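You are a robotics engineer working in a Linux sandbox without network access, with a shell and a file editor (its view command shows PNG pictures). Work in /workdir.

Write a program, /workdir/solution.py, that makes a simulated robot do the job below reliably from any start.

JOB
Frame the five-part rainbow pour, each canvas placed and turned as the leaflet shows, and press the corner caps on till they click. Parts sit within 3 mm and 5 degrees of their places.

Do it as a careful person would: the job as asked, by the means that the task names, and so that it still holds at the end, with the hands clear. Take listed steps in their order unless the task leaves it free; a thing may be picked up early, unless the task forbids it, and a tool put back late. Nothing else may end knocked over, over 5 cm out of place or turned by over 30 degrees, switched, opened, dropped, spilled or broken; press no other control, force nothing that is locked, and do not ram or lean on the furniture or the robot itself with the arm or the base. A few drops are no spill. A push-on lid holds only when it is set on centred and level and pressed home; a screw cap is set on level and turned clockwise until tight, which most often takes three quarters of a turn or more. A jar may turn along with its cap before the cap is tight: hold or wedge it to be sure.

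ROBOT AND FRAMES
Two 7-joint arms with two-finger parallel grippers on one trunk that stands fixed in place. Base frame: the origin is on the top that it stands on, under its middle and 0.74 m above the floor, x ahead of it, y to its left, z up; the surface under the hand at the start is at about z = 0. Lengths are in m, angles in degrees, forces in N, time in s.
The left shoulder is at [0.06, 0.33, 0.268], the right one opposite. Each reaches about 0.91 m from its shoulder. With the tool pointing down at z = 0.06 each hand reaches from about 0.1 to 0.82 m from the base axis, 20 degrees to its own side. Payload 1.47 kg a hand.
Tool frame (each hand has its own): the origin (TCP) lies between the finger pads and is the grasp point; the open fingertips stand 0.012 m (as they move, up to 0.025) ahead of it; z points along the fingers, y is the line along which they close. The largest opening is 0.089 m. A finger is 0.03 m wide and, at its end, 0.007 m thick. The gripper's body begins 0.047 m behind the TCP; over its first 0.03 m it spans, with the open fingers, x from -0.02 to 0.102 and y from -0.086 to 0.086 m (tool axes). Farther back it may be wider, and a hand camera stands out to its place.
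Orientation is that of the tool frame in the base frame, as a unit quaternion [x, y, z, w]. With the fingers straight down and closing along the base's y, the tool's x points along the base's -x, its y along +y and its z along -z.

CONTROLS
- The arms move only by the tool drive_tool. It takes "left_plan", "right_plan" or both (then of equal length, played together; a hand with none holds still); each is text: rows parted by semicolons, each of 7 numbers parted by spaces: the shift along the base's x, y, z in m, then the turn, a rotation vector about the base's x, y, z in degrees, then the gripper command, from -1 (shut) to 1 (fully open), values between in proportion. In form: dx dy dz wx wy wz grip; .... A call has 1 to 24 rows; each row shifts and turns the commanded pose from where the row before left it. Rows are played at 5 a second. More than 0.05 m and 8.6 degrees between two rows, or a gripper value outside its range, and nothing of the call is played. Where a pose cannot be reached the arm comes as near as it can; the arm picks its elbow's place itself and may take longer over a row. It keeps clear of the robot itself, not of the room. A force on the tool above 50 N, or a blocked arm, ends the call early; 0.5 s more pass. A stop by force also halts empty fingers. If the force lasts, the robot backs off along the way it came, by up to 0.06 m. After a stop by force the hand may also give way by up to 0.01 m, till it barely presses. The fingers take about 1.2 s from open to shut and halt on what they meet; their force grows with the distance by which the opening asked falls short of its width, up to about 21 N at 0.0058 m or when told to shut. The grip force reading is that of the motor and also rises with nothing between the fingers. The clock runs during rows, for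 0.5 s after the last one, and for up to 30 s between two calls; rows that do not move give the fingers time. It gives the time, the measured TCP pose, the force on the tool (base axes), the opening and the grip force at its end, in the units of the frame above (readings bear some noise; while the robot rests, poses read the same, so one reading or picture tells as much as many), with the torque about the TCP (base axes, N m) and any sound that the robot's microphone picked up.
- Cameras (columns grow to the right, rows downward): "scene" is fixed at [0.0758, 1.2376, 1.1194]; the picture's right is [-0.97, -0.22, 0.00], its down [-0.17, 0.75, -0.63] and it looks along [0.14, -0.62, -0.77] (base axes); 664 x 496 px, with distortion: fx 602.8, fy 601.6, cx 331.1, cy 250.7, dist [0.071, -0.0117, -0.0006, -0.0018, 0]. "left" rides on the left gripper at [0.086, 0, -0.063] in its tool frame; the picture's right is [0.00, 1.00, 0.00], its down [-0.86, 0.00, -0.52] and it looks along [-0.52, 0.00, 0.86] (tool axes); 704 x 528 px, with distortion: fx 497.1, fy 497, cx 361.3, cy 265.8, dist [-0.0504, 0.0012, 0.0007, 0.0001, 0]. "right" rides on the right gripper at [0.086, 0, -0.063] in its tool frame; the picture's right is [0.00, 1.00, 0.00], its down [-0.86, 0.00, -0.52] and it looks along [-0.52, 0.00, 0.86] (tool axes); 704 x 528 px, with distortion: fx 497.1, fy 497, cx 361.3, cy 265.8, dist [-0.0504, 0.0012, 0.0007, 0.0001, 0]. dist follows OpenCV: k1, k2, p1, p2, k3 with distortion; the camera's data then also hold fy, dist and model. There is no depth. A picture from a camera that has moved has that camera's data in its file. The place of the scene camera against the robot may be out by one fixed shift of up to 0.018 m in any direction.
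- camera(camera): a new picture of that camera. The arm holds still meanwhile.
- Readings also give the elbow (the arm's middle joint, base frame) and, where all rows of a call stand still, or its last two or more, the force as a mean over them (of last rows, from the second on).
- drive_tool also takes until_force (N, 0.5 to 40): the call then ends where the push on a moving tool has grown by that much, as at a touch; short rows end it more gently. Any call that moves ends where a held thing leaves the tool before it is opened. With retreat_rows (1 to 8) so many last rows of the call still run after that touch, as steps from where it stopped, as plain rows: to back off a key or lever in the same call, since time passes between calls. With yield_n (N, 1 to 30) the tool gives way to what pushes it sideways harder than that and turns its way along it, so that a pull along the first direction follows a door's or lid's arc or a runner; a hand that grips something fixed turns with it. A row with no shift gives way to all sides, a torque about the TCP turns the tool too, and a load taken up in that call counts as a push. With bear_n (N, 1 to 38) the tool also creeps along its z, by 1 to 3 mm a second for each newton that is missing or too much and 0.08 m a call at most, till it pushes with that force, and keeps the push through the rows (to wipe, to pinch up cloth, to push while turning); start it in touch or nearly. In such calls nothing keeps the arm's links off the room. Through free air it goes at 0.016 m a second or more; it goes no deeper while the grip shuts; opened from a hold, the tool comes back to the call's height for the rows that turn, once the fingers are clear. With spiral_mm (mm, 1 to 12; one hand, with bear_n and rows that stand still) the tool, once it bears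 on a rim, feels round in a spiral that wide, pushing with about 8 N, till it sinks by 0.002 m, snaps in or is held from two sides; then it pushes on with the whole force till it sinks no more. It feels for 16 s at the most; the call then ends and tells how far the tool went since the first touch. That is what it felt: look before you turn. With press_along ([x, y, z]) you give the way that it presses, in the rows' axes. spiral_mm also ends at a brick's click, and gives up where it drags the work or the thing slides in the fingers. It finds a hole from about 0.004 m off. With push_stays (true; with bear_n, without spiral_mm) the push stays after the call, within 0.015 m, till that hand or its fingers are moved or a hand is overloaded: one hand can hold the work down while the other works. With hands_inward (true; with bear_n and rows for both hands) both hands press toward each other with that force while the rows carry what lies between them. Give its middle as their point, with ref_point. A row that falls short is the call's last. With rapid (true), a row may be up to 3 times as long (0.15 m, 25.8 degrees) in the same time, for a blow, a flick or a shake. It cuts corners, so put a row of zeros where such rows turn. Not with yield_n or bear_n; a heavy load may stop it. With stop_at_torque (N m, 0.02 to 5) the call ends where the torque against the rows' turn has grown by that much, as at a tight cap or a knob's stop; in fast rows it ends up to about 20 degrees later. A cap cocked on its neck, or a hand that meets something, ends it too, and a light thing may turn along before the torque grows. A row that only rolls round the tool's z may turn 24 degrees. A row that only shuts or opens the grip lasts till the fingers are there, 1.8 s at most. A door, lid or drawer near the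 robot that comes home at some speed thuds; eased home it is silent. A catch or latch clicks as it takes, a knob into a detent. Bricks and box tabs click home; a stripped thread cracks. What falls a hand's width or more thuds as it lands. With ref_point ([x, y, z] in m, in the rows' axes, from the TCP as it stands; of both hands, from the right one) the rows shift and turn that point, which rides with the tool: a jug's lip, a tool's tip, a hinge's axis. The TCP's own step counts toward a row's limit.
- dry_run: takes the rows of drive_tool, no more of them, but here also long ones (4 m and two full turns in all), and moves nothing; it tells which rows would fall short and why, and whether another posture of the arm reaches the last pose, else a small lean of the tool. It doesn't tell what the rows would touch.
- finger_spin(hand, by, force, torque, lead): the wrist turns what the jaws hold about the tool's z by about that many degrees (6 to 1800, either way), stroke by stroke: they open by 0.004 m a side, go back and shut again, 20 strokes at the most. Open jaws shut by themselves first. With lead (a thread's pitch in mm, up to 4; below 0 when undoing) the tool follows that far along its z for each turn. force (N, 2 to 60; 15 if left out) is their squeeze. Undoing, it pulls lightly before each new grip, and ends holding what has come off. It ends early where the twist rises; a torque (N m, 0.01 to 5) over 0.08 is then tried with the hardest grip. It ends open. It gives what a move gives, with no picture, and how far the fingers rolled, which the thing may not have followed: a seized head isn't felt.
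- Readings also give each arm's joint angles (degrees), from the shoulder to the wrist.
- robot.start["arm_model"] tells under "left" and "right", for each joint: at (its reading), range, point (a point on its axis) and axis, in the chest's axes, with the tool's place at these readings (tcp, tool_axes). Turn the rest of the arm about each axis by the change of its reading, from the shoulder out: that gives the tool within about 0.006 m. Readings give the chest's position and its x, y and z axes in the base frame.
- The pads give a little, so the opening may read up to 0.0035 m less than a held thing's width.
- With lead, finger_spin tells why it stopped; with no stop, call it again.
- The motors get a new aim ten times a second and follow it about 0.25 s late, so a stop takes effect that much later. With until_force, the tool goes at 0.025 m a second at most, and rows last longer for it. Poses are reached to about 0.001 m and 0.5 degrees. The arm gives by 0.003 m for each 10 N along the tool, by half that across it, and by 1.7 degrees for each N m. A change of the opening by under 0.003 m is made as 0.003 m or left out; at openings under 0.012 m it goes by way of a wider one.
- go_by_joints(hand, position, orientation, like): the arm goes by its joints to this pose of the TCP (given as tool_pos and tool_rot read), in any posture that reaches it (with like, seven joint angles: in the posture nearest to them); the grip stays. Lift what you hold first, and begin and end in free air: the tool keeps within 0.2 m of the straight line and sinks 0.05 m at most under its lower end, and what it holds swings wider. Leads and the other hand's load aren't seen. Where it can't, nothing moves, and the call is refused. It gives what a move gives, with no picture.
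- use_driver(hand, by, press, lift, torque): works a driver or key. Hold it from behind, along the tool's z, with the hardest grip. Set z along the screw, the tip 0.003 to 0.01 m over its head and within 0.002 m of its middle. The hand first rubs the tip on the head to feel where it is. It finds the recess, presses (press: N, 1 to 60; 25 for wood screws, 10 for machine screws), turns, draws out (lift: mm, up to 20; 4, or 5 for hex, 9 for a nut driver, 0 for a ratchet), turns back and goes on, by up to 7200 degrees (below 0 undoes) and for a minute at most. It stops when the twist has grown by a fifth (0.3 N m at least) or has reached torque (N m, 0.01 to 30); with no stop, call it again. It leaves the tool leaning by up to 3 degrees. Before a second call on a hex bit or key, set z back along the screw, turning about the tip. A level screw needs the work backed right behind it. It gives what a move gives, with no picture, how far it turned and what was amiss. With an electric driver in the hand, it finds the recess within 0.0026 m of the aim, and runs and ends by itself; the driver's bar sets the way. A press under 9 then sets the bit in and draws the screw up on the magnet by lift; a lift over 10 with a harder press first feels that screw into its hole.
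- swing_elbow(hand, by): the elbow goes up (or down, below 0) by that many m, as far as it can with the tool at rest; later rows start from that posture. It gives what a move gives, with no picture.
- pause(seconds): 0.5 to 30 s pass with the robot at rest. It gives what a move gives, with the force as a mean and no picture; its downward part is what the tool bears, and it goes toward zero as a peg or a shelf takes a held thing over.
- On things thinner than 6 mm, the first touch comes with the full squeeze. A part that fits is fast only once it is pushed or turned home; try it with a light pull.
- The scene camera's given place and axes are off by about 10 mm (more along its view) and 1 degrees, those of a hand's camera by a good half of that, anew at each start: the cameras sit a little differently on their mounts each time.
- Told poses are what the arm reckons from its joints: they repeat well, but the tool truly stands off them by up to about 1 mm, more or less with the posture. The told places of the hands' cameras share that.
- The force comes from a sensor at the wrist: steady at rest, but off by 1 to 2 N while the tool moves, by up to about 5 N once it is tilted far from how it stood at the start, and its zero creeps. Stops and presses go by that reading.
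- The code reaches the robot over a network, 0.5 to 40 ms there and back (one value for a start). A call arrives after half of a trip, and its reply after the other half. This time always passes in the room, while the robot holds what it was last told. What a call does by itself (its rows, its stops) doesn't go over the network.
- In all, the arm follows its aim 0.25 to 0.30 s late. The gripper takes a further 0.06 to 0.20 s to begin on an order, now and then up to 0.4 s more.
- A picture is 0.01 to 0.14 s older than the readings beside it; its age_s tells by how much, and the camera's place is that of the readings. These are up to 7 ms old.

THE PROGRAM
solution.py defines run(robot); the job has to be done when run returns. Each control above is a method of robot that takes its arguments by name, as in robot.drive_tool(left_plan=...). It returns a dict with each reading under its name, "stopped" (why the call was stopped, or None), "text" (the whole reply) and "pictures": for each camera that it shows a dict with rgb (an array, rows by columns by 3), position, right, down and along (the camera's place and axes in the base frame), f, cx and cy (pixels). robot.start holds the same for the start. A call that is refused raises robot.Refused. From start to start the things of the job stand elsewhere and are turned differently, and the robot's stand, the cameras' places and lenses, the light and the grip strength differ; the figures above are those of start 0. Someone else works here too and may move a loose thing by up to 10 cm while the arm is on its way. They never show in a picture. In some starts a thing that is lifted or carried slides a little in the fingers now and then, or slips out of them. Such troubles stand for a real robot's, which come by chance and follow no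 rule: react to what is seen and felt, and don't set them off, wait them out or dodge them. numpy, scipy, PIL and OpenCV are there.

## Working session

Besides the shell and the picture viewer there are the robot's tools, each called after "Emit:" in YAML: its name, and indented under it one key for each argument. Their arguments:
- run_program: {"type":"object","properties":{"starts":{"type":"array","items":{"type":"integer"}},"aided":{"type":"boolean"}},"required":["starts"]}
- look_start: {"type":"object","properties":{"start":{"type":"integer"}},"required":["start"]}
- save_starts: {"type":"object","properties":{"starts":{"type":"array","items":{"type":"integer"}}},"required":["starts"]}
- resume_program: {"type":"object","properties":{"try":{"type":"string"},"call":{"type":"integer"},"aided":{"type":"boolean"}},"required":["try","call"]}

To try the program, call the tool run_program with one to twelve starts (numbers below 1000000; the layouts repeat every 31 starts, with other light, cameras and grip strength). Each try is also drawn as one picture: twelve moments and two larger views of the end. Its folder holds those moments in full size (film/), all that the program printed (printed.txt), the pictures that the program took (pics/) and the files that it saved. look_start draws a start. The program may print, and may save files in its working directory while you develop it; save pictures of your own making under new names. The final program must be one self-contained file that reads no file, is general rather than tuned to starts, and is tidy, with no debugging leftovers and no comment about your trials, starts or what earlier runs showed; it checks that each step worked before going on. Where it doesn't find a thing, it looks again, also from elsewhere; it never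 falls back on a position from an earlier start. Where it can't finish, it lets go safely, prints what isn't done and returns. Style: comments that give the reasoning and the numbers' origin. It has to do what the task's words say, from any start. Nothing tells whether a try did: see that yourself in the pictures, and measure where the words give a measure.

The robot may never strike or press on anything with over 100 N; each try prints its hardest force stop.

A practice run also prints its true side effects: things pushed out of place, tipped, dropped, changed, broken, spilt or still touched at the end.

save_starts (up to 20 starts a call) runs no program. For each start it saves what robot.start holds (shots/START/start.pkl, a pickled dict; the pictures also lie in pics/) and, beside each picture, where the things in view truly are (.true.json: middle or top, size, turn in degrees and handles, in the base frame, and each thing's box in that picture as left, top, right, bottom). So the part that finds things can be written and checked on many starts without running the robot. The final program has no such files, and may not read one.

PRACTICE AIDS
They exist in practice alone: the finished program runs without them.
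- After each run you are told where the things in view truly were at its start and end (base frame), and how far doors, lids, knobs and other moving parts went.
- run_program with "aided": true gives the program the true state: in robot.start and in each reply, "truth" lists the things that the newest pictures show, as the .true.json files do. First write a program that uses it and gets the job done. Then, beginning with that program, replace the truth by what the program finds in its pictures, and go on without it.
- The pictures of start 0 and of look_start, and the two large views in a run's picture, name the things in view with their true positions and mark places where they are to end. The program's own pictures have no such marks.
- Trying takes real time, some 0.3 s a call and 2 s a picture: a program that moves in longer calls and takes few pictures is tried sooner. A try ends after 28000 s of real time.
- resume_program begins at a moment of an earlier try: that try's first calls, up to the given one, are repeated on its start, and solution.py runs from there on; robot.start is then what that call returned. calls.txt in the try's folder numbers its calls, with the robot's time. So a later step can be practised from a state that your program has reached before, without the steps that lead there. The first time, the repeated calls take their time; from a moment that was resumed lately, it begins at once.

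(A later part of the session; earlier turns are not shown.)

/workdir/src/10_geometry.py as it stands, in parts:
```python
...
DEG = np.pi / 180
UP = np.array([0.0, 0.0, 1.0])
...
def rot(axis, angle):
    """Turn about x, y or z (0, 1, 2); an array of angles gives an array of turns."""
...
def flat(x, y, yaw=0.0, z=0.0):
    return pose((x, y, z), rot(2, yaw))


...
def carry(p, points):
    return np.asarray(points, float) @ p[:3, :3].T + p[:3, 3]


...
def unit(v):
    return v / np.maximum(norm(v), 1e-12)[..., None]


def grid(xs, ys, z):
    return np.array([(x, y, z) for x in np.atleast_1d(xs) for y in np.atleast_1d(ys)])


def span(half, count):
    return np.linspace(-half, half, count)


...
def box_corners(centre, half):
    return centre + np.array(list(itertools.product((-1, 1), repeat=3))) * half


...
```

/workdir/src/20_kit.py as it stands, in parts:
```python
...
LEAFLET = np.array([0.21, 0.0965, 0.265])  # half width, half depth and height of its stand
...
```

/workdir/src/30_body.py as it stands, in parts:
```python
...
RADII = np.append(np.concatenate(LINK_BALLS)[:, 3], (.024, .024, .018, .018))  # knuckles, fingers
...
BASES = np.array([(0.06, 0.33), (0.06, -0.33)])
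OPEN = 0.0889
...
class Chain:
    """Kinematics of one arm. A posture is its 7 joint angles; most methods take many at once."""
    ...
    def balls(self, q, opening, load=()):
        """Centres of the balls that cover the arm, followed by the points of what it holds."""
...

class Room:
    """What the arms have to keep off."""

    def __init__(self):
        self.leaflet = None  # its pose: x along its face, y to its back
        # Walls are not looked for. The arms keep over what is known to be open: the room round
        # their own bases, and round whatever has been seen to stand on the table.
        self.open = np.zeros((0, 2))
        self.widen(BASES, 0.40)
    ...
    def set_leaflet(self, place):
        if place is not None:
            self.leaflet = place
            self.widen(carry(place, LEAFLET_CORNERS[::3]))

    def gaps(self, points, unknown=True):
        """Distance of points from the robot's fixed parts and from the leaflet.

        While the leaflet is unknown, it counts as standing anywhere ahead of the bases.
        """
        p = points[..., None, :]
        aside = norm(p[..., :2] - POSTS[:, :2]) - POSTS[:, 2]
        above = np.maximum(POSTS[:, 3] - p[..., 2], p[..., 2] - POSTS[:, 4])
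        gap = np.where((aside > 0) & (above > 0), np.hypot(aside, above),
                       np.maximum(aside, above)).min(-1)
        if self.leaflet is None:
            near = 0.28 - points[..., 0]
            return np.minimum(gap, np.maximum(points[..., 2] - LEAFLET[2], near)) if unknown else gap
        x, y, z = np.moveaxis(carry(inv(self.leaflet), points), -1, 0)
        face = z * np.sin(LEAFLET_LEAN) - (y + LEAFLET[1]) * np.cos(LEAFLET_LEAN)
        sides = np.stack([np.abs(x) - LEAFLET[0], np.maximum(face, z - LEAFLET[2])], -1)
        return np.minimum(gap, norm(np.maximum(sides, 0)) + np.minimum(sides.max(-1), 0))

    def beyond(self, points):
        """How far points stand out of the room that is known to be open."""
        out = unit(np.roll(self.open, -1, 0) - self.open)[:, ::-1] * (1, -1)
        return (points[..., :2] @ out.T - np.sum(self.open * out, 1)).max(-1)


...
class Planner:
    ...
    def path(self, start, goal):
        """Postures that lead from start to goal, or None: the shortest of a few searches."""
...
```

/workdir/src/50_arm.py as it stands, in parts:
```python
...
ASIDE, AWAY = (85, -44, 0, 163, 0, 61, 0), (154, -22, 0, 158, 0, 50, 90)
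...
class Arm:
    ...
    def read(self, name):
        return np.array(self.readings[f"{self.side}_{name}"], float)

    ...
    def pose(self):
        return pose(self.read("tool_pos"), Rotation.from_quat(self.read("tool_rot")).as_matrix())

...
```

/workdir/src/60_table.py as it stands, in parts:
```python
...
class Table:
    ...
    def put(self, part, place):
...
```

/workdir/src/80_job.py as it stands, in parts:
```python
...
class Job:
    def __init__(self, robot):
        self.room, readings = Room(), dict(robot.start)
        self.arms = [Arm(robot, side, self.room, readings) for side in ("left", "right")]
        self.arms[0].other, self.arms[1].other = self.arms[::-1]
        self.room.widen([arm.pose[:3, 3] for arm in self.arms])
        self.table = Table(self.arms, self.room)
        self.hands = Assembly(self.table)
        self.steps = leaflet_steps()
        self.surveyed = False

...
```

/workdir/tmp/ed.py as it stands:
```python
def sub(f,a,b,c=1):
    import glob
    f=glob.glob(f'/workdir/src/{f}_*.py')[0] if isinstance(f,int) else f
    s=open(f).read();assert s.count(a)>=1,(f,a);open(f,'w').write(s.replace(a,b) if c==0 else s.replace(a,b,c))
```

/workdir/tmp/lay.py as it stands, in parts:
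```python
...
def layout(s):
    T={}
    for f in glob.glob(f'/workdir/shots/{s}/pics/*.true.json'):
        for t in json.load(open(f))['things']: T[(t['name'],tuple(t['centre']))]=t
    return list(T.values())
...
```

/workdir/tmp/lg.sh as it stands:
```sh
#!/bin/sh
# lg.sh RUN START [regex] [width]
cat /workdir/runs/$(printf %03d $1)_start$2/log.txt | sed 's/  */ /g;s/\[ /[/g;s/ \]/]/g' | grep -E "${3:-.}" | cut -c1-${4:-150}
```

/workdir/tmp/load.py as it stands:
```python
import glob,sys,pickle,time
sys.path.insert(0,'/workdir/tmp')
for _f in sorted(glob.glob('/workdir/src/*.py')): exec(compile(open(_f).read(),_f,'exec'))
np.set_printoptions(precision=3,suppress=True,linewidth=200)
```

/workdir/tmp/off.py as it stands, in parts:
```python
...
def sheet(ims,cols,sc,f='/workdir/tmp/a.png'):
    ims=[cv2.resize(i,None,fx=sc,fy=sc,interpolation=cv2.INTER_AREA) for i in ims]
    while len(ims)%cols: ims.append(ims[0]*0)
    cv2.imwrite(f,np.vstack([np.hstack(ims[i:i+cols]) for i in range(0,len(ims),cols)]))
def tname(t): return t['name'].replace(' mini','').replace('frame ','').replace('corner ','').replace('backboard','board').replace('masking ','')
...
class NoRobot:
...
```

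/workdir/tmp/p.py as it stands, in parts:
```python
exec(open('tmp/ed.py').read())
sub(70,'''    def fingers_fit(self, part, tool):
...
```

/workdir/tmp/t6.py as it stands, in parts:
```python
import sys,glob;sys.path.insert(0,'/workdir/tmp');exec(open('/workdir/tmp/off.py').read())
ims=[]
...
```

```bash
cd /workdir && cat tmp/dev_head.py tmp/e_job.py tmp/off.py; cat mk.sh
```

```text
# ======== DEV
import pickle, time
np.set_printoptions(precision=2, suppress=True, linewidth=200)
TRUTH={};NV=[0];JOB=[]
def allparts(t): return [t.board,t.tape]+t.parts
def dump(j):
    P=allparts(j.table);ix=lambda p:None if p is None else P.index(p)
    return dict(parts=[(p.pose,p.last_seen,p.quarters) for p in P],seated={ix(p):o for p,o in j.table.seated.items()},top=j.table.top,room=dict(j.room.__dict__),surveyed=j.surveyed,
      arms=[dict(mount=a.mount,calibrated=a.calibrated,aim=a.aim,opening=a.opening,hold=a.hold,part=ix(a.part),refused=list(a.refused)) for a in j.arms],seats=[(ix(s.part),s.pressed,s.checked) for st in j.steps for s in st])
def restore(j,d):
    P=allparts(j.table);ob=lambda i:None if i is None else P[i]
    for p,(a,b,*q) in zip(P,d['parts']):
        p.pose,p.last_seen=a,b
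        if q and q[0]: p.tip(q[0])
    j.table.seated={P[i]:o for i,o in d['seated'].items()};j.table.top=d['top'];j.room.__dict__.update(d['room']);j.surveyed=d['surveyed']
    for a,x in zip(j.arms,d['arms']): a.__dict__.update(x);a.part=ob(x['part'])
    for s,(i,pr,*c) in zip([s for st in j.steps for s in st],d['seats']): s.part,s.pressed,s.checked=ob(i),pr,bool(c and c[0])
def tname(t): return t['name'].replace(' mini','').replace('frame ','').replace('corner ','').replace('backboard','board').replace('masking ','')
class Spy:
    def __init__(s,r): s.r=r;s.start=r.start;s.Refused=r.Refused;s.last=r.start;s.n=0
    def __getattr__(s,k):
        def f(**a):
            try: r=getattr(s.r,k)(**a)
            except s.Refused as e: print('   REFUSED',k,np.round(a.get('position',0),3),np.round(a.get('like',0)),'from',s.last[a.get('hand','left')+'_joint angles'],str(e)[:200]);raise
            s.n+=1
            if k=='camera':
                pickle.dump((r,dict(s.last,state=dump(JOB[0]) if JOB else None,call=s.n)),open(f'v{NV[0]}.pkl','wb'));NV[0]+=1
                for t in r.get('truth') or []: TRUTH[tname(t),tuple(t['centre'])]=t
            else:
                s.last=r;h=a.get('hand') or ('left' if 'left_plan' in a else 'right')
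                open('moves.txt','a').write(' '.join(map(str,(s.n,r['clock'],k[:5],h[0],r[h+'_tool_pos'],'w',r[h+'_grip_width'],'g',r[h+'_grip_force'],'F',r[h+'_force'],r.get('heard') or '',(r['stopped'] or '')[:70])))+'\n')
            return r
        return f
def setup(robot):
    robot=Spy(robot);room=Room();rd=dict(robot.start);arms=[Arm(robot,s,room,rd) for s in('left','right')];arms[0].other,arms[1].other=arms[::-1]
    room.widen([a.pose[:3,3] for a in arms]);return robot,room,arms,Table(arms,room)
def report(table):
    o=[]
    for p in [table.board]+table.parts:
        c=[t for (n,_),t in TRUTH.items() if n==p.name]
        if p.pose is None: o.append(p.name+' MISSING')
        elif c:
            e=min(norm(p.pose[:2,3]-t['centre'][:2]) for t in c);o.append('%.1f'%(e/MM) if e<.003 else '%s OFF %.0f'%(p.name,e/MM))
    print('errors',' '.join(o))
def trace(*a): print('   v%d'%(NV[0]-1),*[('%.2f'%x if isinstance(x,float) else x) for x in a])
def begin(robot):
    robot,room,arms,table=setup(robot)
    for a in arms: a.drive(raised(a.aim,max(0.34-a.aim[2,3],0)))
    table.search([table.board])
    for a in arms:
        table.calibrate(a);d=inv(MOUNT)@a.mount;print(d[:3,3]/MM,between(np.eye(4),d)[1]/DEG,table.board.pose[:2,3]/MM,yaw_of(table.board.pose)/DEG)
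    table.search(table.parts,reuse=True);print('views',NV[0],'clock',robot.last['clock']);report(table)
    if abs(wrap(yaw_of(table.board.pose)-yaw_of(room.leaflet)))>np.pi/2: table.put(table.board,table.board.pose@flat(0,0,np.pi))
    return robot,room,arms,table
def extra(l): return [x for x in l['text'].split('\n') if not x.startswith(('left_','right_','chest','clock')) and 'allow' not in x]
_run=run;_init=Job.__init__;_adv=Job.advance;STATES={}
def init(j,robot):
    import glob
    _init(j,robot);JOB[:]=[j]
    if robot.start['clock']>1:  # resumed: newest state that was saved at this clock and pose
        for f in sorted(glob.glob('/workdir/runs/*/states.pkl'))[::-1]:
            c=[d for (t,l,r),d in pickle.load(open(f,'rb')).items() if abs(t-robot.start['clock'])<15 and norm(np.array(l+r)-(robot.start['left_tool_pos']+robot.start['right_tool_pos']))<.002]
            if c: restore(j,c[-1]);print('resumed from',f);break
        else: raise SystemExit('no state')
def adv(j):
    l=j.arms[0].readings;STATES[l['clock'],tuple(l['left_tool_pos']),tuple(l['right_tool_pos'])]=dump(j);pickle.dump(STATES,open('states.pkl','wb'))
    trace('advance call',j.arms[0].robot.n,'t',l['clock']);return _adv(j)
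Job.__init__=init;Job.advance=adv
def run(robot):
    import io,sys,traceback
    out=sys.stdout;sys.stdout=open('log.txt','w',buffering=1);t=time.process_time()
    if 'left_tool_pos' not in robot.start: robot.start=robot.pause(seconds=.5)
    try: _run(Spy(robot))
    except Exception: traceback.print_exc(file=sys.stdout)
    sys.stdout=out;L=[l for l in open('log.txt').read().split('\n') if l and not l.startswith(('   v','   REF','A view'))];print('\n'.join(l[:110] for l in L[-6:]),'cpu %.0f'%(time.process_time()-t))
exec(open('/workdir/tmp/load.py').read())
from lay import layout
class FA:
    def __init__(s,side): s.side=side;s.mount=MOUNT.copy();s.chain=Chain(side);s.calibrated=False
def mkview(pic,l,arm):
    h=arm.side;arm.pose=pose(l[h+'_tool_pos'],Rotation.from_quat(l[h+'_tool_rot']).as_matrix());arm.width=l[h+'_grip_width'];B=[]
    for s in('left','right'):
        c=Chain(s);b=list(zip(c.balls(np.array(l[s+'_joint angles'])*DEG*c.signs,l[s+'_grip_width']),RADII));B+=b[:-9] if s==h else b
    return View(pic,arm,B)
def loadview(f,arms):
    r,l=pickle.load(open(f,'rb'));h=list(r['pictures'])[0];return mkview(r['pictures'][h],l,arms[h])
PAL=np.zeros((256,3),'u1')
for i in range(256):
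    cs=[c for b,c in((PLAIN,(200,200,200)),(DARK,(70,70,70)),(WOOD,(40,100,170)),(RED,(0,0,255)),(YELLOW,(0,255,255)),(GREEN,(0,200,0)),(BLUE,(255,0,0)),(PURPLE,(200,0,160))) if i&b]
    if cs: PAL[i]=np.mean(cs,0)
def draw(im,v,shape,T,col=(0,255,0)):
    u=outline_in(v,[(shape,np.eye(4))],inv(v.camera)@T,[])[1]
    for p in u: cv2.circle(im,tuple(np.rint(p).astype(int)),1,col,-1)
def sheet(ims,cols,sc,f='/workdir/tmp/a.png'):
    ims=[cv2.resize(i,None,fx=sc,fy=sc,interpolation=cv2.INTER_AREA) for i in ims]
    while len(ims)%cols: ims.append(ims[0]*0)
    cv2.imwrite(f,np.vstack([np.hstack(ims[i:i+cols]) for i in range(0,len(ims),cols)]))
def tname(t): return t['name'].replace(' mini','').replace('frame ','').replace('corner ','').replace('backboard','board').replace('masking ','')
exec(open('/workdir/tmp/dev_head.py').read())
class NoRobot:
    class Refused(Exception): pass
def at(d,s,n):
    """job and view as they stood at picture n of run d"""
    r,l=pickle.load(open(f'/workdir/runs/{d:03d}_start{s}/v{n}.pkl','rb'));R=NoRobot();R.start=l;R.camera=lambda camera:r
    j=Job(R);restore(j,l['state']);a=[a for a in j.arms if a.side in r['pictures']][0];j.truth=r.get('truth');return j,a,a.look()
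def zoom(v,things,c,half=80,sc=4):
    u=np.clip(np.rint(v.pixels(np.array([c]))[0]).astype(int),half,np.array(v.size)-half)-half
    im=cv2.resize(v.rgb[u[1]:u[1]+2*half,u[0]:u[0]+2*half,::-1],None,fx=sc,fy=sc,interpolation=cv2.INTER_CUBIC)
    for p in outline_in(v,things,inv(v.camera),[])[1]: cv2.circle(im,tuple(np.rint((p-u+.5)*sc-.5).astype(int)),1,(0,255,0),-1)
    return im
#!/bin/sh
# mk.sh            -> final solution.py ; mk.sh tmp/x.py -> dev build
cd /workdir
if [ -n "$1" ]; then cat src/*.py tmp/dev_head.py "$@" > solution.py; else cat src/*.py > solution.py; fi
python3 -m py_compile solution.py
```

```bash
cd /workdir && sed -n 246,305p runs/037_start17/log.txt | sed 's/  */ /g;s/\[ /[/g;s/ \]/]/g' | grep -v "hold\|board\|alone" | cut -c1-140; grep -n -B3 "passed its" runs/037_start17/moves.txt | cut -c1-130; cat tmp/lay.py; cat tmp/dry.py
```

```text
 v84 press 0.00 [0.71 0.67 -0.01] [-1.3 -1.6 10.2]
 v84 press 0.00 [0.71 0.57 -1.11] [-2.6 -3.3 13.6]
 v84 advance call 400 t 507.40
 v84 == cap right 1.00 0.00
Setback: right arm: stopped (right hand): the held thing left the tool; the commanded pose is now the measured one
 v85 advance call 413 t 525.40
 v89 match cap [387.94 -90.75 0.61] 0.00 [1. 1. 1.]
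 v89 attitudes [0.53 0.43 0.35 0.27 0.33 0.37 0.23 0.43 0.48 0.38 0.42 0.39 0.22 0.39]
 v89 examined 0.53 0 [387.22 -90.91 3.38] -78.48 0.48
A viewpoint is left out: left arm: stopped (left hand): the force on the tool passed its limit at 130 N (the readings are from after the sto
 v110 match cap [387.98 -89.28 0.] 0.00 [1. 1. 1.]
 v110 attitudes [0.46 0.49 0.39 0.42 0.37 0.44 0.41 0.28 0.62 0.62 0.34 0.5 0.44 0.43]
 v110 examined 0.62 1 [387.92 -89.41 1.31] 96.41 1.93
 v110 advance call 475 t 611.90
 v110 == drag cap right [28.17 20.78 0.] 3.90
Setback: right arm: it fell short of its aim
 v110 advance call 484 t 632.40
 v114 match cap [388.93 -90.59 1.9] 0.00 [1. 1. 1.]
 v114 attitudes [0.58 0.49 0.29 0.37 0.44 0.54 0.46 0.27 0.33 0.35 0.36 0.38 0.34 0.27]
 v114 examined 0.58 0 [387.3 -91.51 4.28] -5.22 1.29
 v114 advance call 494 t 645.50
 v114 relay? inf inf 0.05
 v114 == drag cap left [20.19 28.59 0.] 3.90
Setback: left arm: it fell short of its aim
 v114 advance call 503 t 668.70
 v118 match cap [394.49 -85.17 0.] 0.00 [1. 1. 1.]
 v118 attitudes [0.53 0.43 0.73 0.74 0.36 0.38 0.52 0.39 0.31 0.61 0.34 0.21 0.5 0.35]
 v118 examined 0.74 1 [391.39 -84.25 -0.32] -79.69 6.69
 v118 advance call 516 t 685.70
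 v118 == drag cap left [34.43 6.27 0.] 0.30
Setback: left arm: it fell short of its aim
 v118 advance call 523 t 703.50
 v122 match cap [394.23 -85.07 0.04] 0.00 [1. 1. 1.]
 v122 attitudes [0.5 0.49 0.48 0.44 0.3 0.7 0.33 0.41 0.49 0.43 0.73 0.72 0.74 0.44]
 v122 examined 0.74 1 [391.86 -84.48 0.18] -72.95 5.56
 v122 advance call 538 t 723.40
 v122 == drag cap left [7.84 34.11 0.] 0.30
Setback: left arm: it fell short of its aim
 v122 advance call 547 t 744.40
 v126 match cap [391.05 -78.4 0.] 0.00 [1. 1. 1.]
 v126 attitudes [0.61 0.61 0.38 0.61 0.63 0.4 0.58 0.58 0.38 0.73 0.71 0.38 0.51 0.5]
 v126 examined 0.73 1 [390.88 -77.24 0.24] -76.40 4.69
 v126 advance call 562 t 765.70
 v126 == relay cap left left [0.35 0.05] 3.00
 v128 advance call 578 t 795.60
 v128 == turn cap 1 right [0.25 0.03]
 v130 slid 0.92 [1.91 0.1 -1.71 -0. -0.75 -0.]
 v130 advance call 596 t 823.00
 v134 match cap [248.72 44. 0.] 0.00 [1. 1. 1.]
 v134 attitudes [0.86 0.87 0.42 0.45 0.42 0.54 0.43 0.43 0.49 0.42 0.51 0.47 0.52 0.46]
 v134 examined 0.86 0 [249.98 41.77 -0.14] -131.29 0.79
 v134 advance call 605 t 833.20
 v134 == cap left 0.08 0.00
Setback: left arm: stopped (left hand): the force on the tool passed its limit at 82 N (the readings are from after the stop); the commanded
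 v134 advance call 608 t 842.00
 v134 == cap left 0.17 0.00
359-468 600.9 go_by l [0.3715, -0.0645, 0.1044] w 0.0888 g 0.0 F [0.1, 0.5, -0.5]  
360-470 603.6 go_by l [0.4314, 0.1429, 0.3492] w 0.0888 g 0.1 F [0.1, 0.3, -0.5]  
361-471 606.6 go_by l [0.3737, 0.37, 0.3168] w 0.0888 g 0.1 F [0.4, 0.3, -0.5]  
362:472 607.8 go_by l [0.3217, 0.4485, 0.2682] w 0.0888 g 0.1 F [0.5, 0.6, -0.4]  stopped (left hand): the force on the tool passe
--
470-604 833.2 go_by r [0.2749, 0.0274, 0.1037] w 0.0888 g 0.0 F [-0.2, -0.4, -0.1]  
471-606 838.3 go_by r [0.3855, -0.3956, 0.1571] w 0.0888 g 0.0 F [-0.1, -0.5, -0.1]  
472-607 840.5 go_by r [0.082, -0.5757, 0.1699] w 0.0888 g 0.1 F [-0.1, -0.7, -0.2]  
473:608 842.0 go_by l [0.2452, 0.5323, 0.1567] w 0.0248 g 0.0 F [0.1, 0.5, -1.0]  stopped (left hand): the force on the tool passe
import json,glob,pickle,numpy as np,cv2
def layout(s):
    T={}
    for f in glob.glob(f'/workdir/shots/{s}/pics/*.true.json'):
        for t in json.load(open(f))['things']: T[(t['name'],tuple(t['centre']))]=t
    return list(T.values())
if __name__=='__main__':
    ims=[]
    C={'red':(0,0,255),'yellow':(0,200,230),'green':(0,160,0),'blue':(255,0,0),'purple':(160,0,130),'frame':(60,60,60),'long':(40,100,170),'short':(40,100,170),'corner':(0,140,200),'masking':(255,150,100)}
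    for s in range(31):
        im=np.full((290,390,3),255,'u1');P=lambda x,y:(int(210-y*230),int(235-x*230))
        for t in layout(s):
            a=np.radians(t['yaw']);R=np.array([[np.cos(a),-np.sin(a)],[np.sin(a),np.cos(a)]])
            c=np.array([[-1,-1],[1,-1],[1,1],[-1,1]])*np.array(t['size'][:2])/2@R.T+t['centre'][:2]
            cv2.fillPoly(im,[np.array([P(*p) for p in c])],C.get(t['name'].split()[0],(200,200,200)))
        for c,r in(((.06,.33),.063),((.06,-.33),.063),((0,0),.045)): cv2.circle(im,P(*c),int(r*230),(0,0,0),1)
        cv2.putText(im,f'{s} n={len(layout(s))}',(3,14),0,0.5,(255,0,255),1);im[-1]=im[:,-1]=0;ims.append(im)
    while len(ims)%5: ims.append(ims[0]*0)
    cv2.imwrite('tmp/lay.png',np.vstack([np.hstack(ims[i:i+5]) for i in range(0,len(ims),5)]))
import sys,glob,re;sys.path.insert(0,'/workdir/tmp')
exec(open('/workdir/tmp/load.py').read())
from lay import layout
import time,pickle
def tname(t): return t['name'].replace(' mini','').replace('frame ','').replace('corner ','').replace('backboard','board').replace('masking ','')
LOG=[]
def trace(*a):
    if a[0]=='==' and a[3]>3.5: LOG.append('%s %s%.1f'%(a[1][:5],a[2][0],a[3]))
    if a[0]=='== slide': LOG.append('SLIDE %s %d,%d'%(a[1][0],*a[2][:2]))
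    if a[0]=='==' and a[1][:4]=='long' and a[4]>0: LOG.append('longoff%.1f'%a[4])
    if a[0]=='== relay': LOG.append('RELAY %s %s>%s'%(a[1][:5],a[2][0],a[3][0]))
class Fake:
    class Refused(Exception): pass
    def __init__(s,st): s.start=st;s.n=0
    def go_by_joints(s,hand,position,orientation,like):
        s.n+=1
        if abs(like[4])>100 and position[2]<.14 and LOG[-1:]!=['flip']: LOG.append('flip')
        return {hand+'_tool_pos':position,hand+'_tool_rot':orientation,hand+'_joint angles':like,'stopped':None}
def pick(h,arm,part,grasp):
    arm.readings[arm.side+'_grip_width']=arm.opening=GRIPS[part.kind].loose;h.hover(arm,part,grasp,part.pose);arm.part,arm.hold=part,inv(grasp.tool);h.table.lose(part)
def lay(h,arm,place):
    p=arm.part;h.hover(arm,p,Grasp(0,inv(arm.hold)),place);arm.part=None;h.table.put(p,place);return p
def set_in(h,arm,seat,place):
    p=lay(h,arm,place);seat.part=p;h.table.seated[p]=inv(h.table.board.pose)@place
def press(h,seat):
    c,arm,way,_=h.best_move(seat.part,[seat.part.pose],ways=presses(seat.part))
    if arm is None: raise Setback('no press')
    r=norm((seat.part.pose[:3,3]-arm.chain.shoulder)[:2])
    if c>2.5 or r>.62: LOG.append('press %s%.1f/%.1f r%.2f'%(arm.side[0],c,way.cost,r))
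    h.hover(arm,seat.part,way,seat.part.pose);seat.pressed=True
def insp(h,seats):
    for s in seats: s.checked=True
Assembly.inspect=insp
Assembly.check_board=lambda h,v:None;Arm.look=lambda a:None;Arm.grip=lambda a,w:None;Arm.withdraw=lambda a:None
def co(h,arm,p,g): arm.aim=p.pose@g.tool
Assembly.close_on=co
def dr(a,g,**k): a.readings[a.side+'_tool_pos']=g[:3,3]
Arm.drive=dr
Assembly.pick=pick;Assembly.lay_down=lay;Assembly.set_in=set_in;Assembly.press=press
_sk=Planner.skirt
def sk(p,path,sh):
    w=_sk(p,path,sh);o=[]
    for way in (path,w):
        P=p.chain.links(np.vstack([np.linspace(a,b,40) for a,b in zip(way,way[1:])]))[-1][0];d=norm(np.diff(P,axis=0));o+=[100*d@sh(P[1:]),100*d.sum()]
    LOG.append('[%d/%d>%d/%d z%d]'%(*o,100*P[:,2].max()));return w
Planner.skirt=sk
def fh(j,arm):
    if arm.part: arm.part.pose=arm.part.last_seen;arm.part=None
Job.free_hand=fh
for s in map(int,sys.argv[1:]) if sys.argv[1:] else range(31):
    st=pickle.load(open(f'/workdir/shots/{s}/start.pkl','rb'));j=Job(Fake(st));j.surveyed=True;T=j.table;LOG.clear();t0=time.process_time();L=flat(.70,.34,-88*DEG);worst=0
    for t in layout(s):
        P=flat(*t['centre'][:2],t['yaw']*DEG);n=tname(t)
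        if n=='leaflet': L=P
        else: T.put([p for p in [T.board,T.tape]+T.parts if p.name==n and p.pose is None][0],P)
    j.room.set_leaflet(L)
    if abs(wrap(yaw_of(inv(L)@T.board.pose)))>np.pi/2: T.put(T.board,T.board.pose@flat(0,0,np.pi))
    for k,p in enumerate([p for p in T.parts if p.pose is None]): T.put(p,flat(.4,-.35-.1*k))
    n=0
    while j.open_seats() and n<4:
        t1=time.process_time()
        try: j.advance()
        except Setback as e: LOG.append('SETBACK '+str(e));n+=1
        worst=max(worst,time.process_time()-t1)
    print(s,'cpu%.0f/%.0f'%(time.process_time()-t0,worst),', '.join(LOG),flush=True)
```

```bash
cd /workdir && cat > tmp/wall.py <<'E'
import sys;sys.path.insert(0,'/workdir/tmp');exec(open('/workdir/tmp/off.py').read())
ims=[]
for s in map(int,sys.argv[1:]) if sys.argv[1:] else range(31):
    st=pickle.load(open(f'/workdir/shots/{s}/start.pkl','rb'));p=st['pictures']['scene'];R=NoRobot();R.start=st;j=Job(R);T=j.table;L=None
    for t in layout(s):
        P=flat(*t['centre'][:2],t['yaw']*DEG);n=tname(t)
        if n=='leaflet': L=P
        else: T.put([q for q in [T.board,T.tape]+T.parts if q.name==n and q.pose is None][0],P)
    j.room.set_leaflet(L)
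    S=110 if len(sys.argv)<2 else 220;H,W=int(1.5*S),int(2.2*S);P=lambda x,y:(int(W/2-y*S),int(1.1*S-x*S))
    r,c=np.mgrid[:H,:W];pts=np.stack([1.1-r/S,(W/2-c)/S,0*r],-1)-p['position'];cam=pts@np.array([p['right'],p['down'],p['along']]).T
    u=cam[...,:2]/cam[...,2:];r2=(u**2).sum(-1,keepdims=True);d=p['dist'];u=u*(1+d[0]*r2+d[1]*r2**2)*(p['f'],p['fy'])+(p['cx'],p['cy'])
    im=cv2.remap(np.array(p['rgb'],'u1')[...,::-1].copy(),u[...,0].astype('f4'),u[...,1].astype('f4'),cv2.INTER_LINEAR)
    for k in range(H):
        pass
    b=j.room.beyond(np.stack([1.1-r/S,(W/2-c)/S,0*r],-1));im[np.abs(b)<.6/S]=(0,255,0)
    for q in BASES: cv2.circle(im,P(*q),3,(0,0,255),-1)
    cv2.putText(im,str(s),(3,14),0,.5,(255,0,255),1);ims.append(im)
sheet(ims,6 if len(ims)>9 else 3,1)
E
python3 tmp/wall.py
```

```text
(no output)
```

View /workdir/tmp/a.png

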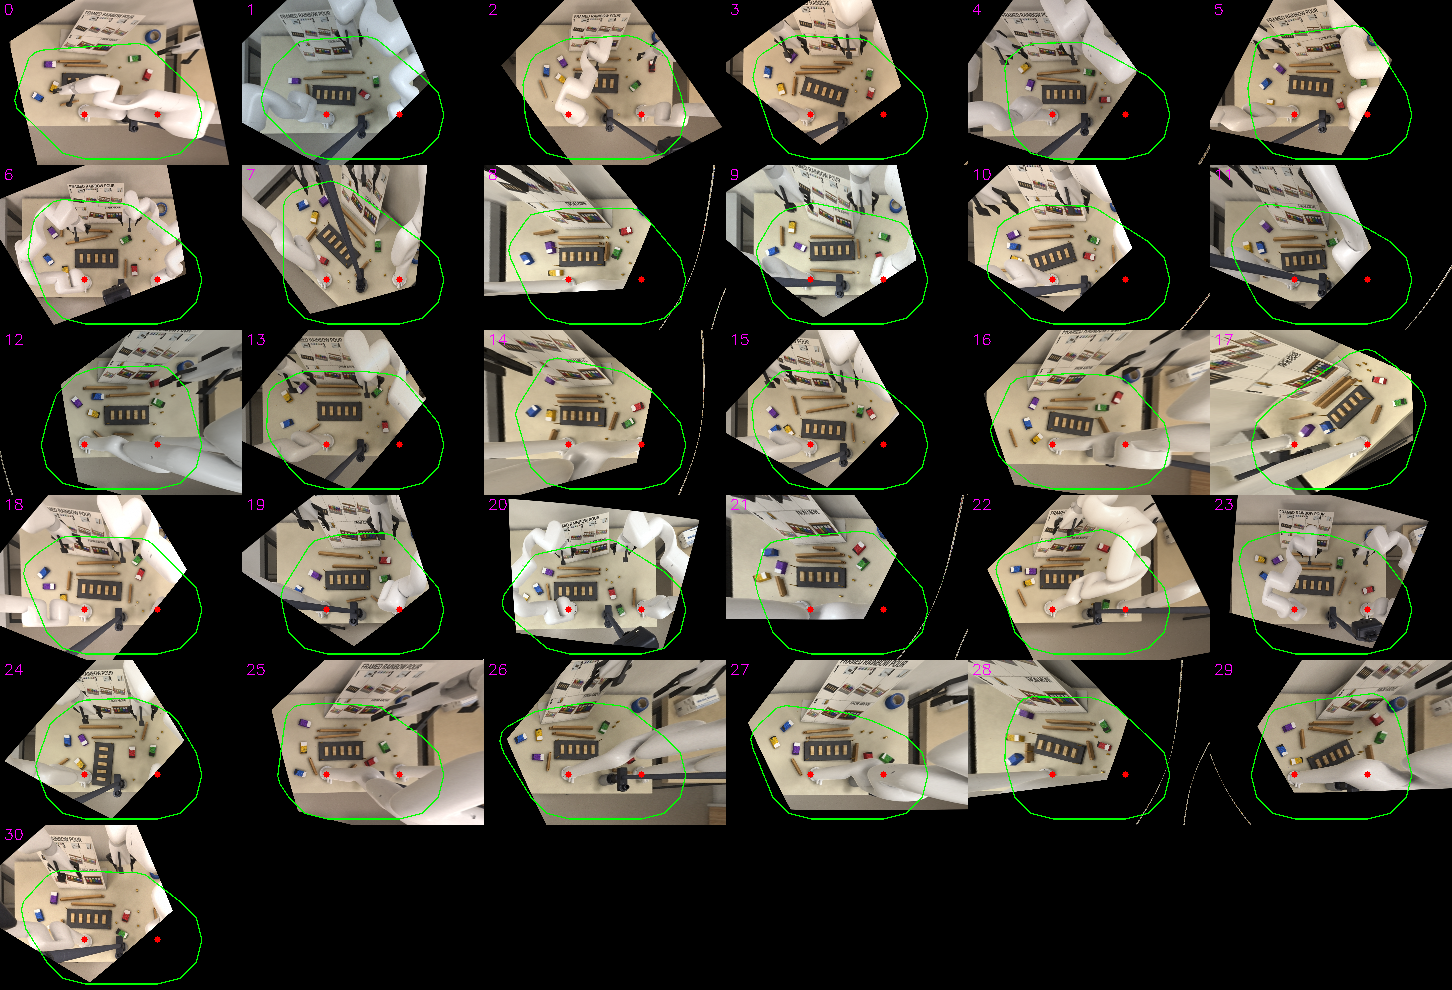

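```bash
cd /workdir && python3 tmp/wall.py 5 7 17 2 28 29; python3 - <<'E'
import sys;sys.path.insert(0,'/workdir/tmp');exec(open('/workdir/tmp/off.py').read())
for s in range(31):
    st=pickle.load(open(f'/workdir/shots/{s}/start.pkl','rb'));a={7:-45,17:45}.get(s,0)*DEG;n=np.array([np.cos(a),np.sin(a),0]);L=None;m=0
    for t in layout(s):
        P=flat(*t['centre'][:2],t['yaw']*DEG);nm=tname(t);c=carry(P,box_corners(np.zeros(3),np.array(t['size'])/2))@n
        if nm=='leaflet': L=(c.min(),c.max(),t['yaw']+90-a/DEG)
        elif nm!='tape': m=max(m,c.max())
    print(s,'L %.2f %.2f %.0f'%L if L else '-','parts %.2f'%m,'hands',*['%.2f/z%.2f'%(n@st[h+'_tool_pos'],st[h+'_tool_pos'][2]) for h in('left','right')],end=' | ' if s%2==0 else '\n')
E
```

```text
0 - parts 0.56 hands 0.20/z0.25 0.46/z0.26 | 1 L 0.59 0.81 4 parts 0.62 hands 0.13/z0.35 0.50/z0.30
2 L 0.60 0.80 1 parts 0.63 hands 0.42/z0.28 0.42/z0.28 | 3 L 0.60 0.79 0 parts 0.63 hands 0.41/z0.27 0.37/z0.33
4 L 0.56 0.76 1 parts 0.54 hands 0.42/z0.27 0.39/z0.31 | 5 L 0.52 0.80 13 parts 0.72 hands 0.44/z0.30 0.50/z0.26
6 L 0.60 0.80 1 parts 0.64 hands 0.36/z0.32 0.46/z0.26 | 7 L 0.40 0.60 1 parts 0.40 hands 0.13/z0.25 0.32/z0.30
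8 L 0.56 0.75 0 parts 0.56 hands 0.39/z0.34 0.48/z0.28 | 9 L 0.46 0.79 -20 parts 0.57 hands 0.37/z0.32 0.40/z0.29
10 L 0.58 0.79 -1 parts 0.55 hands 0.35/z0.34 0.39/z0.30 | 11 L 0.51 0.72 -3 parts 0.60 hands 0.39/z0.34 0.45/z0.26
12 L 0.58 0.80 -4 parts 0.63 hands 0.39/z0.29 0.45/z0.25 | 13 L 0.57 0.77 1 parts 0.58 hands 0.39/z0.34 0.37/z0.34
14 L 0.56 0.78 4 parts 0.70 hands 0.56/z0.25 0.37/z0.30 | 15 L 0.55 0.79 -6 parts 0.52 hands 0.39/z0.33 0.38/z0.30
16 L 0.53 0.76 4 parts 0.54 hands 0.48/z0.24 0.38/z0.34 | 17 L 0.36 0.56 -1 parts 0.38 hands 0.24/z0.34 -0.10/z0.32
18 L 0.51 0.77 -9 parts 0.56 hands 0.48/z0.24 0.37/z0.32 | 19 L 0.59 0.81 3 parts 0.56 hands 0.45/z0.27 0.40/z0.26
20 L 0.47 0.74 12 parts 0.44 hands 0.42/z0.24 0.39/z0.34 | 21 L 0.58 0.81 5 parts 0.62 hands 0.40/z0.28 0.49/z0.28
22 L 0.52 0.73 2 parts 0.64 hands 0.48/z0.30 0.46/z0.33 | 23 L 0.59 0.81 -3 parts 0.57 hands 0.41/z0.30 0.43/z0.27
24 L 0.59 0.80 2 parts 0.56 hands 0.45/z0.25 0.39/z0.32 | 25 L 0.54 0.75 -2 parts 0.55 hands 0.37/z0.30 0.46/z0.26
26 L 0.50 0.76 9 parts 0.54 hands 0.47/z0.26 0.46/z0.24 | 27 L 0.48 0.72 -6 parts 0.54 hands 0.35/z0.33 0.38/z0.31
28 L 0.60 0.80 2 parts 0.62 hands 0.41/z0.27 0.38/z0.32 | 29 L 0.59 0.81 4 parts 0.65 hands 0.46/z0.26 0.40/z0.27
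30 L 0.52 0.73 -2 parts 0.52 hands 0.40/z0.29 0.46/z0.28 | 
```

View /workdir/tmp/a.png

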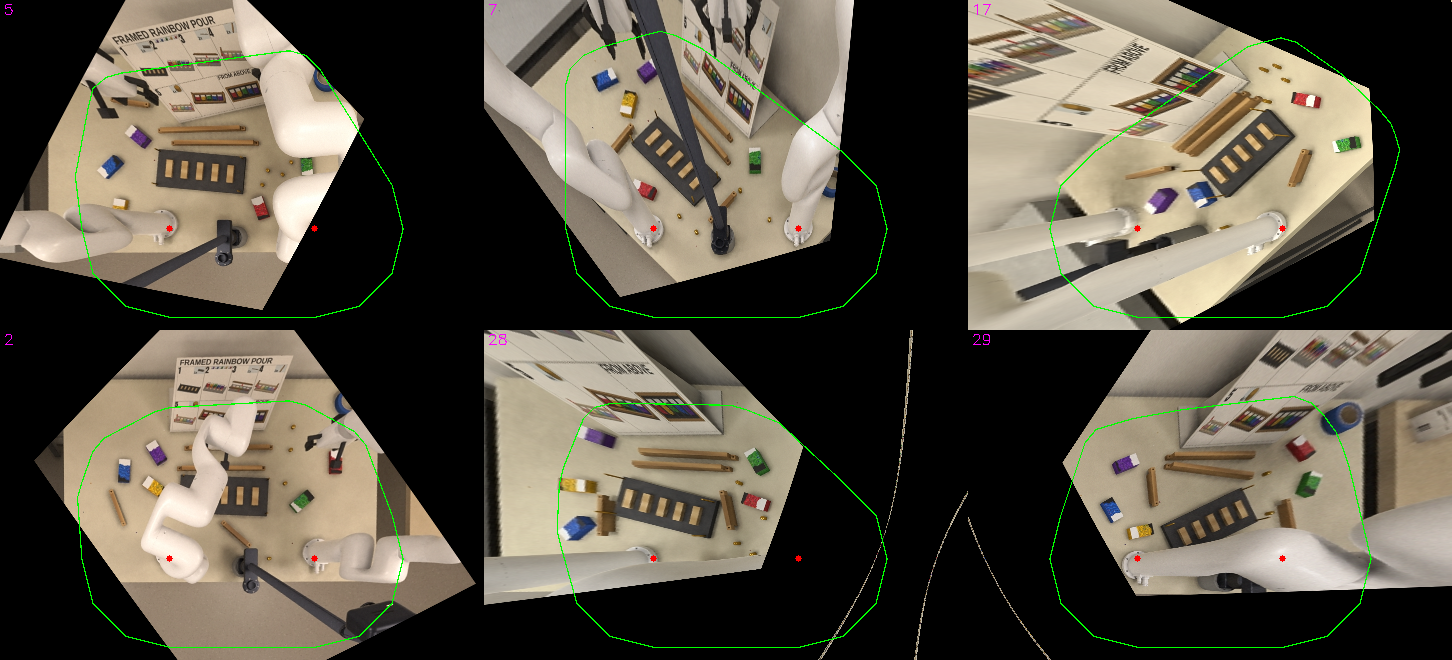

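```bash
cd /workdir && cat tmp/ed.py && python3 - <<'E'
exec(open('tmp/ed.py').read())
s=open('src/30_body.py').read()
a=s.index('class Room:');b=s.index('    def gaps(self, points, unknown=True):')
s=s[:a]+'''COMPASS = rot(2, np.arange(24) * 15 * DEG)[:, :2, 0]
OWN_ROOM = 0.33 * np.abs(COMPASS[:, 1]) + 0.375  # what the arms take up, folded and at rest


class Room:
    """What the arms have to keep off.

    Walls are not looked for. The arms keep within their own room and close to whatever has been
    seen to stand on the table: within 0.15 m, and toward the leaflet's back, where a wall is to be
    expected, within the 0.07 m that a hand needs.
    """

    def __init__(self):
        self.leaflet = None  # its pose: x along its face, y to its back
        self.seen, self.margin = np.zeros(len(COMPASS)), 0.15  # in each direction of the compass

    def widen(self, places):
        self.seen = np.maximum(self.seen, (np.array(places)[:, :2] @ COMPASS.T).max(0))

    def set_leaflet(self, place):
        if place is not None:
            self.leaflet = place
            self.margin = np.where(COMPASS @ place[:2, 1] > np.cos(30 * DEG), 0.07, 0.15)
            self.widen(carry(place, grid(span(LEAFLET[0], 2), 0, 0)))

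'''+s[b:]
open('src/30_body.py','w').write(s)
sub(30,'''        out = unit(np.roll(self.open, -1, 0) - self.open)[:, ::-1] * (1, -1)
        return (points[..., :2] @ out.T - np.sum(self.open * out, 1)).max(-1)
''','''        return (points[..., :2] @ COMPASS.T - np.maximum(self.seen + self.margin, OWN_ROOM)).max(-1)
''')
E
python3 - <<'E'
import sys;sys.path.insert(0,'/workdir/tmp');exec(open('/workdir/tmp/off.py').read())
c=Chain('left');r=Room()
for w in (ASIDE,AWAY):
    b=c.balls(DEG*np.array(w,float),OPEN);d=r.beyond(b)+RADII;print(d.max(),d.argmax(),b[d.argmax()])
for q1 in range(0,171,17):
    b=c.balls(DEG*np.array((q1,)+ASIDE[1:],float),OPEN);d=r.beyond(b)+RADII;print(q1,'%.3f'%d.max(),end='; ')
E
(python3 tmp/dry.py 7 17 5 14 9 20 > tmp/d1.txt 2>&1 & python3 tmp/dry.py 24 25 26 18 22 29 > tmp/d2.txt 2>&1; wait); sed 's/\[[^]]*\],* *//g' tmp/d1.txt tmp/d2.txt | cut -c1-220
```

```text
def sub(f,a,b,c=1):
    import glob
    f=glob.glob(f'/workdir/src/{f}_*.py')[0] if isinstance(f,int) else f
    s=open(f).read();assert s.count(a)>=1,(f,a);open(f,'w').write(s.replace(a,b) if c==0 else s.replace(a,b,c))
-0.0032356880666838603 28 [0.09 0.67 0.24]
-0.053605776987203556 29 [-0.25  0.48  0.16]
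0 0.046; 17 0.044; 34 0.038; 51 0.027; 68 0.013; 85 -0.003; 102 -0.021; 119 -0.039; 136 -0.056; 153 -0.066; 170 -0.073; 7 cpu17/5 
17 cpu10/2 yello r3.9, flip, 
5 cpu14/4 short r3.8, press l3.3/0.0 r0.18, flip
14 cpu17/4 short l5.0, flip, press l3.3/0.0 r0.19, flip
9 cpu15/3 press l3.3/0.0 r0.18, flip
20 cpu30/5 yello l3.5, flip, red c l3.5, flip, green r6.6, SLIDE l 10,-49, SLIDE r 30,0, long  l4.1, flip, short l3.9, press l3.2/0.0 r0.15, flip
24 cpu30/4 RELAY yello l>l, long  r6.1, longoff2.7, short l4.2, SLIDE r 130,-69, press l3.4/0.0 r0.16, flip, cap l3.7, 
25 cpu21/6 longoff1.5, short l4.3, SLIDE r 20,10, press l3.2/0.0 r0.15, flip
26 cpu17/3 long  l3.9, flip, RELAY cap r>l, press l3.2/0.0 r0.18, flip
18 cpu18/4 yello l4.0, flip, long  r5.4, longoff1.5, SLIDE r 20,0, press l3.3/0.0 r0.16, flip
22 cpu17/3 press l2.6/0.3 r0.21
29 cpu14/2 
```

```bash
cd /workdir && python3 - <<'E'
exec(open('tmp/ed.py').read())
sub(30,"self.seen, self.margin = np.zeros(len(COMPASS)), 0.15","self.seen, self.margin = np.zeros(len(COMPASS)), 0.07")
sub(80,"self.room.widen([arm.pose[:3, 3] for arm in self.arms])","self.room.widen(np.vstack([arm.balls() for arm in self.arms]))")
sub('tmp/dev_head.py',"j.room.__dict__.update(d['room']);","j.room.__dict__.update(d['room']);j.room.set_leaflet(j.room.leaflet);j.room.widen([p.pose[:3,3] for p in j.table.parts if p.pose is not None] or [UP]);'open' in d['room'] and j.room.widen(d['top']);")
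E
tmp/lg.sh 37 14 . 230 | grep -n "REFUSED\|Setb\|==\|advance" | sed -n '/short/,$p' | head -24; grep -c . runs/037_start14/moves.txt
```

```text
121: v64 == short rail left 0.07 0.00
139: v68 advance call 291 t 409.40
141: v68 == short rail left 4.85 0.00
142: REFUSED go_by_joints [0.12 0.45 0.1] [12. -50. -48. 170. 137. -57. -19.] from [35.6, -25.2, -26.0, 154.8, 67.6, -8.4, -72.9] it found no way there; nothing moved
143: REFUSED go_by_joints [0.12 0.45 0.1] [12. -50. -48. 170. 137. -57. -19.] from [21.8, -36.9, -35.2, 162.5, 103.3, -31.1, -46.7] it found no way there; nothing moved
144:Setback: left arm: it fell short of its aim
145: v69 advance call 297 t 418.10
147: v69 == short rail left 5.01 0.00
148: REFUSED go_by_joints [0.11 0.45 0.1] [21. -61. -53. 172. 130. -66. -7.] from [11.7, -47.8, -48.4, 169.9, 137.5, -55.1, -20.1] it found no way there; nothing moved
149: REFUSED go_by_joints [0.12 0.45 0.1] [16. -54. -50. 171. 134. -61. -14.] from [11.7, -47.8, -48.4, 169.9, 137.5, -55.1, -20.1] it found no way there; nothing moved
150: REFUSED go_by_joints [0.11 0.45 0.1] [21. -61. -53. 172. 130. -66. -7.] from [11.7, -47.9, -48.3, 169.9, 137.5, -55.1, -20.1] it found no way there; nothing moved
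151:Setback: left arm: it fell short of its aim
152: v70 advance call 301 t 420.80
154: v70 == short rail left 5.01 0.00
155: REFUSED go_by_joints [0.11 0.45 0.1] [21. -61. -53. 172. 130. -66. -7.] from [11.6, -47.6, -48.3, 169.9, 137.5, -54.9, -19.7] it found no way there; nothing moved
156: REFUSED go_by_joints [0.12 0.45 0.1] [16. -54. -50. 171. 134. -60. -13.] from [11.6, -47.6, -48.3, 169.9, 137.5, -54.9, -19.7] it found no way there; nothing moved
157: REFUSED go_by_joints [0.11 0.45 0.1] [21. -61. -53. 172. 130. -66. -7.] from [11.6, -47.7, -48.3, 169.9, 137.5, -54.9, -19.8] it found no way there; nothing moved
158:Setback: left arm: it fell short of its aim
159: v71 advance call 305 t 423.60
161: v71 == short rail left 5.01 0.00
162: REFUSED go_by_joints [0.11 0.45 0.1] [21. -61. -53. 172. 130. -66. -7.] from [11.7, -47.3, -48.7, 170.1, 137.2, -54.3, -19.6] it found no way there; nothing moved
163: REFUSED go_by_joints [0.12 0.45 0.1] [16. -54. -51. 171. 134. -60. -13.] from [11.7, -47.3, -48.7, 170.1, 137.2, -54.3, -19.6] it found no way there; nothing moved
164: REFUSED go_by_joints [0.11 0.45 0.1] [21. -61. -53. 172. 130. -66. -7.] from [11.3, -47.8, -48.2, 170.2, 137.4, -54.7, -19.7] it found no way there; nothing moved
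165:Setback: left arm: it fell short of its aim
316
```

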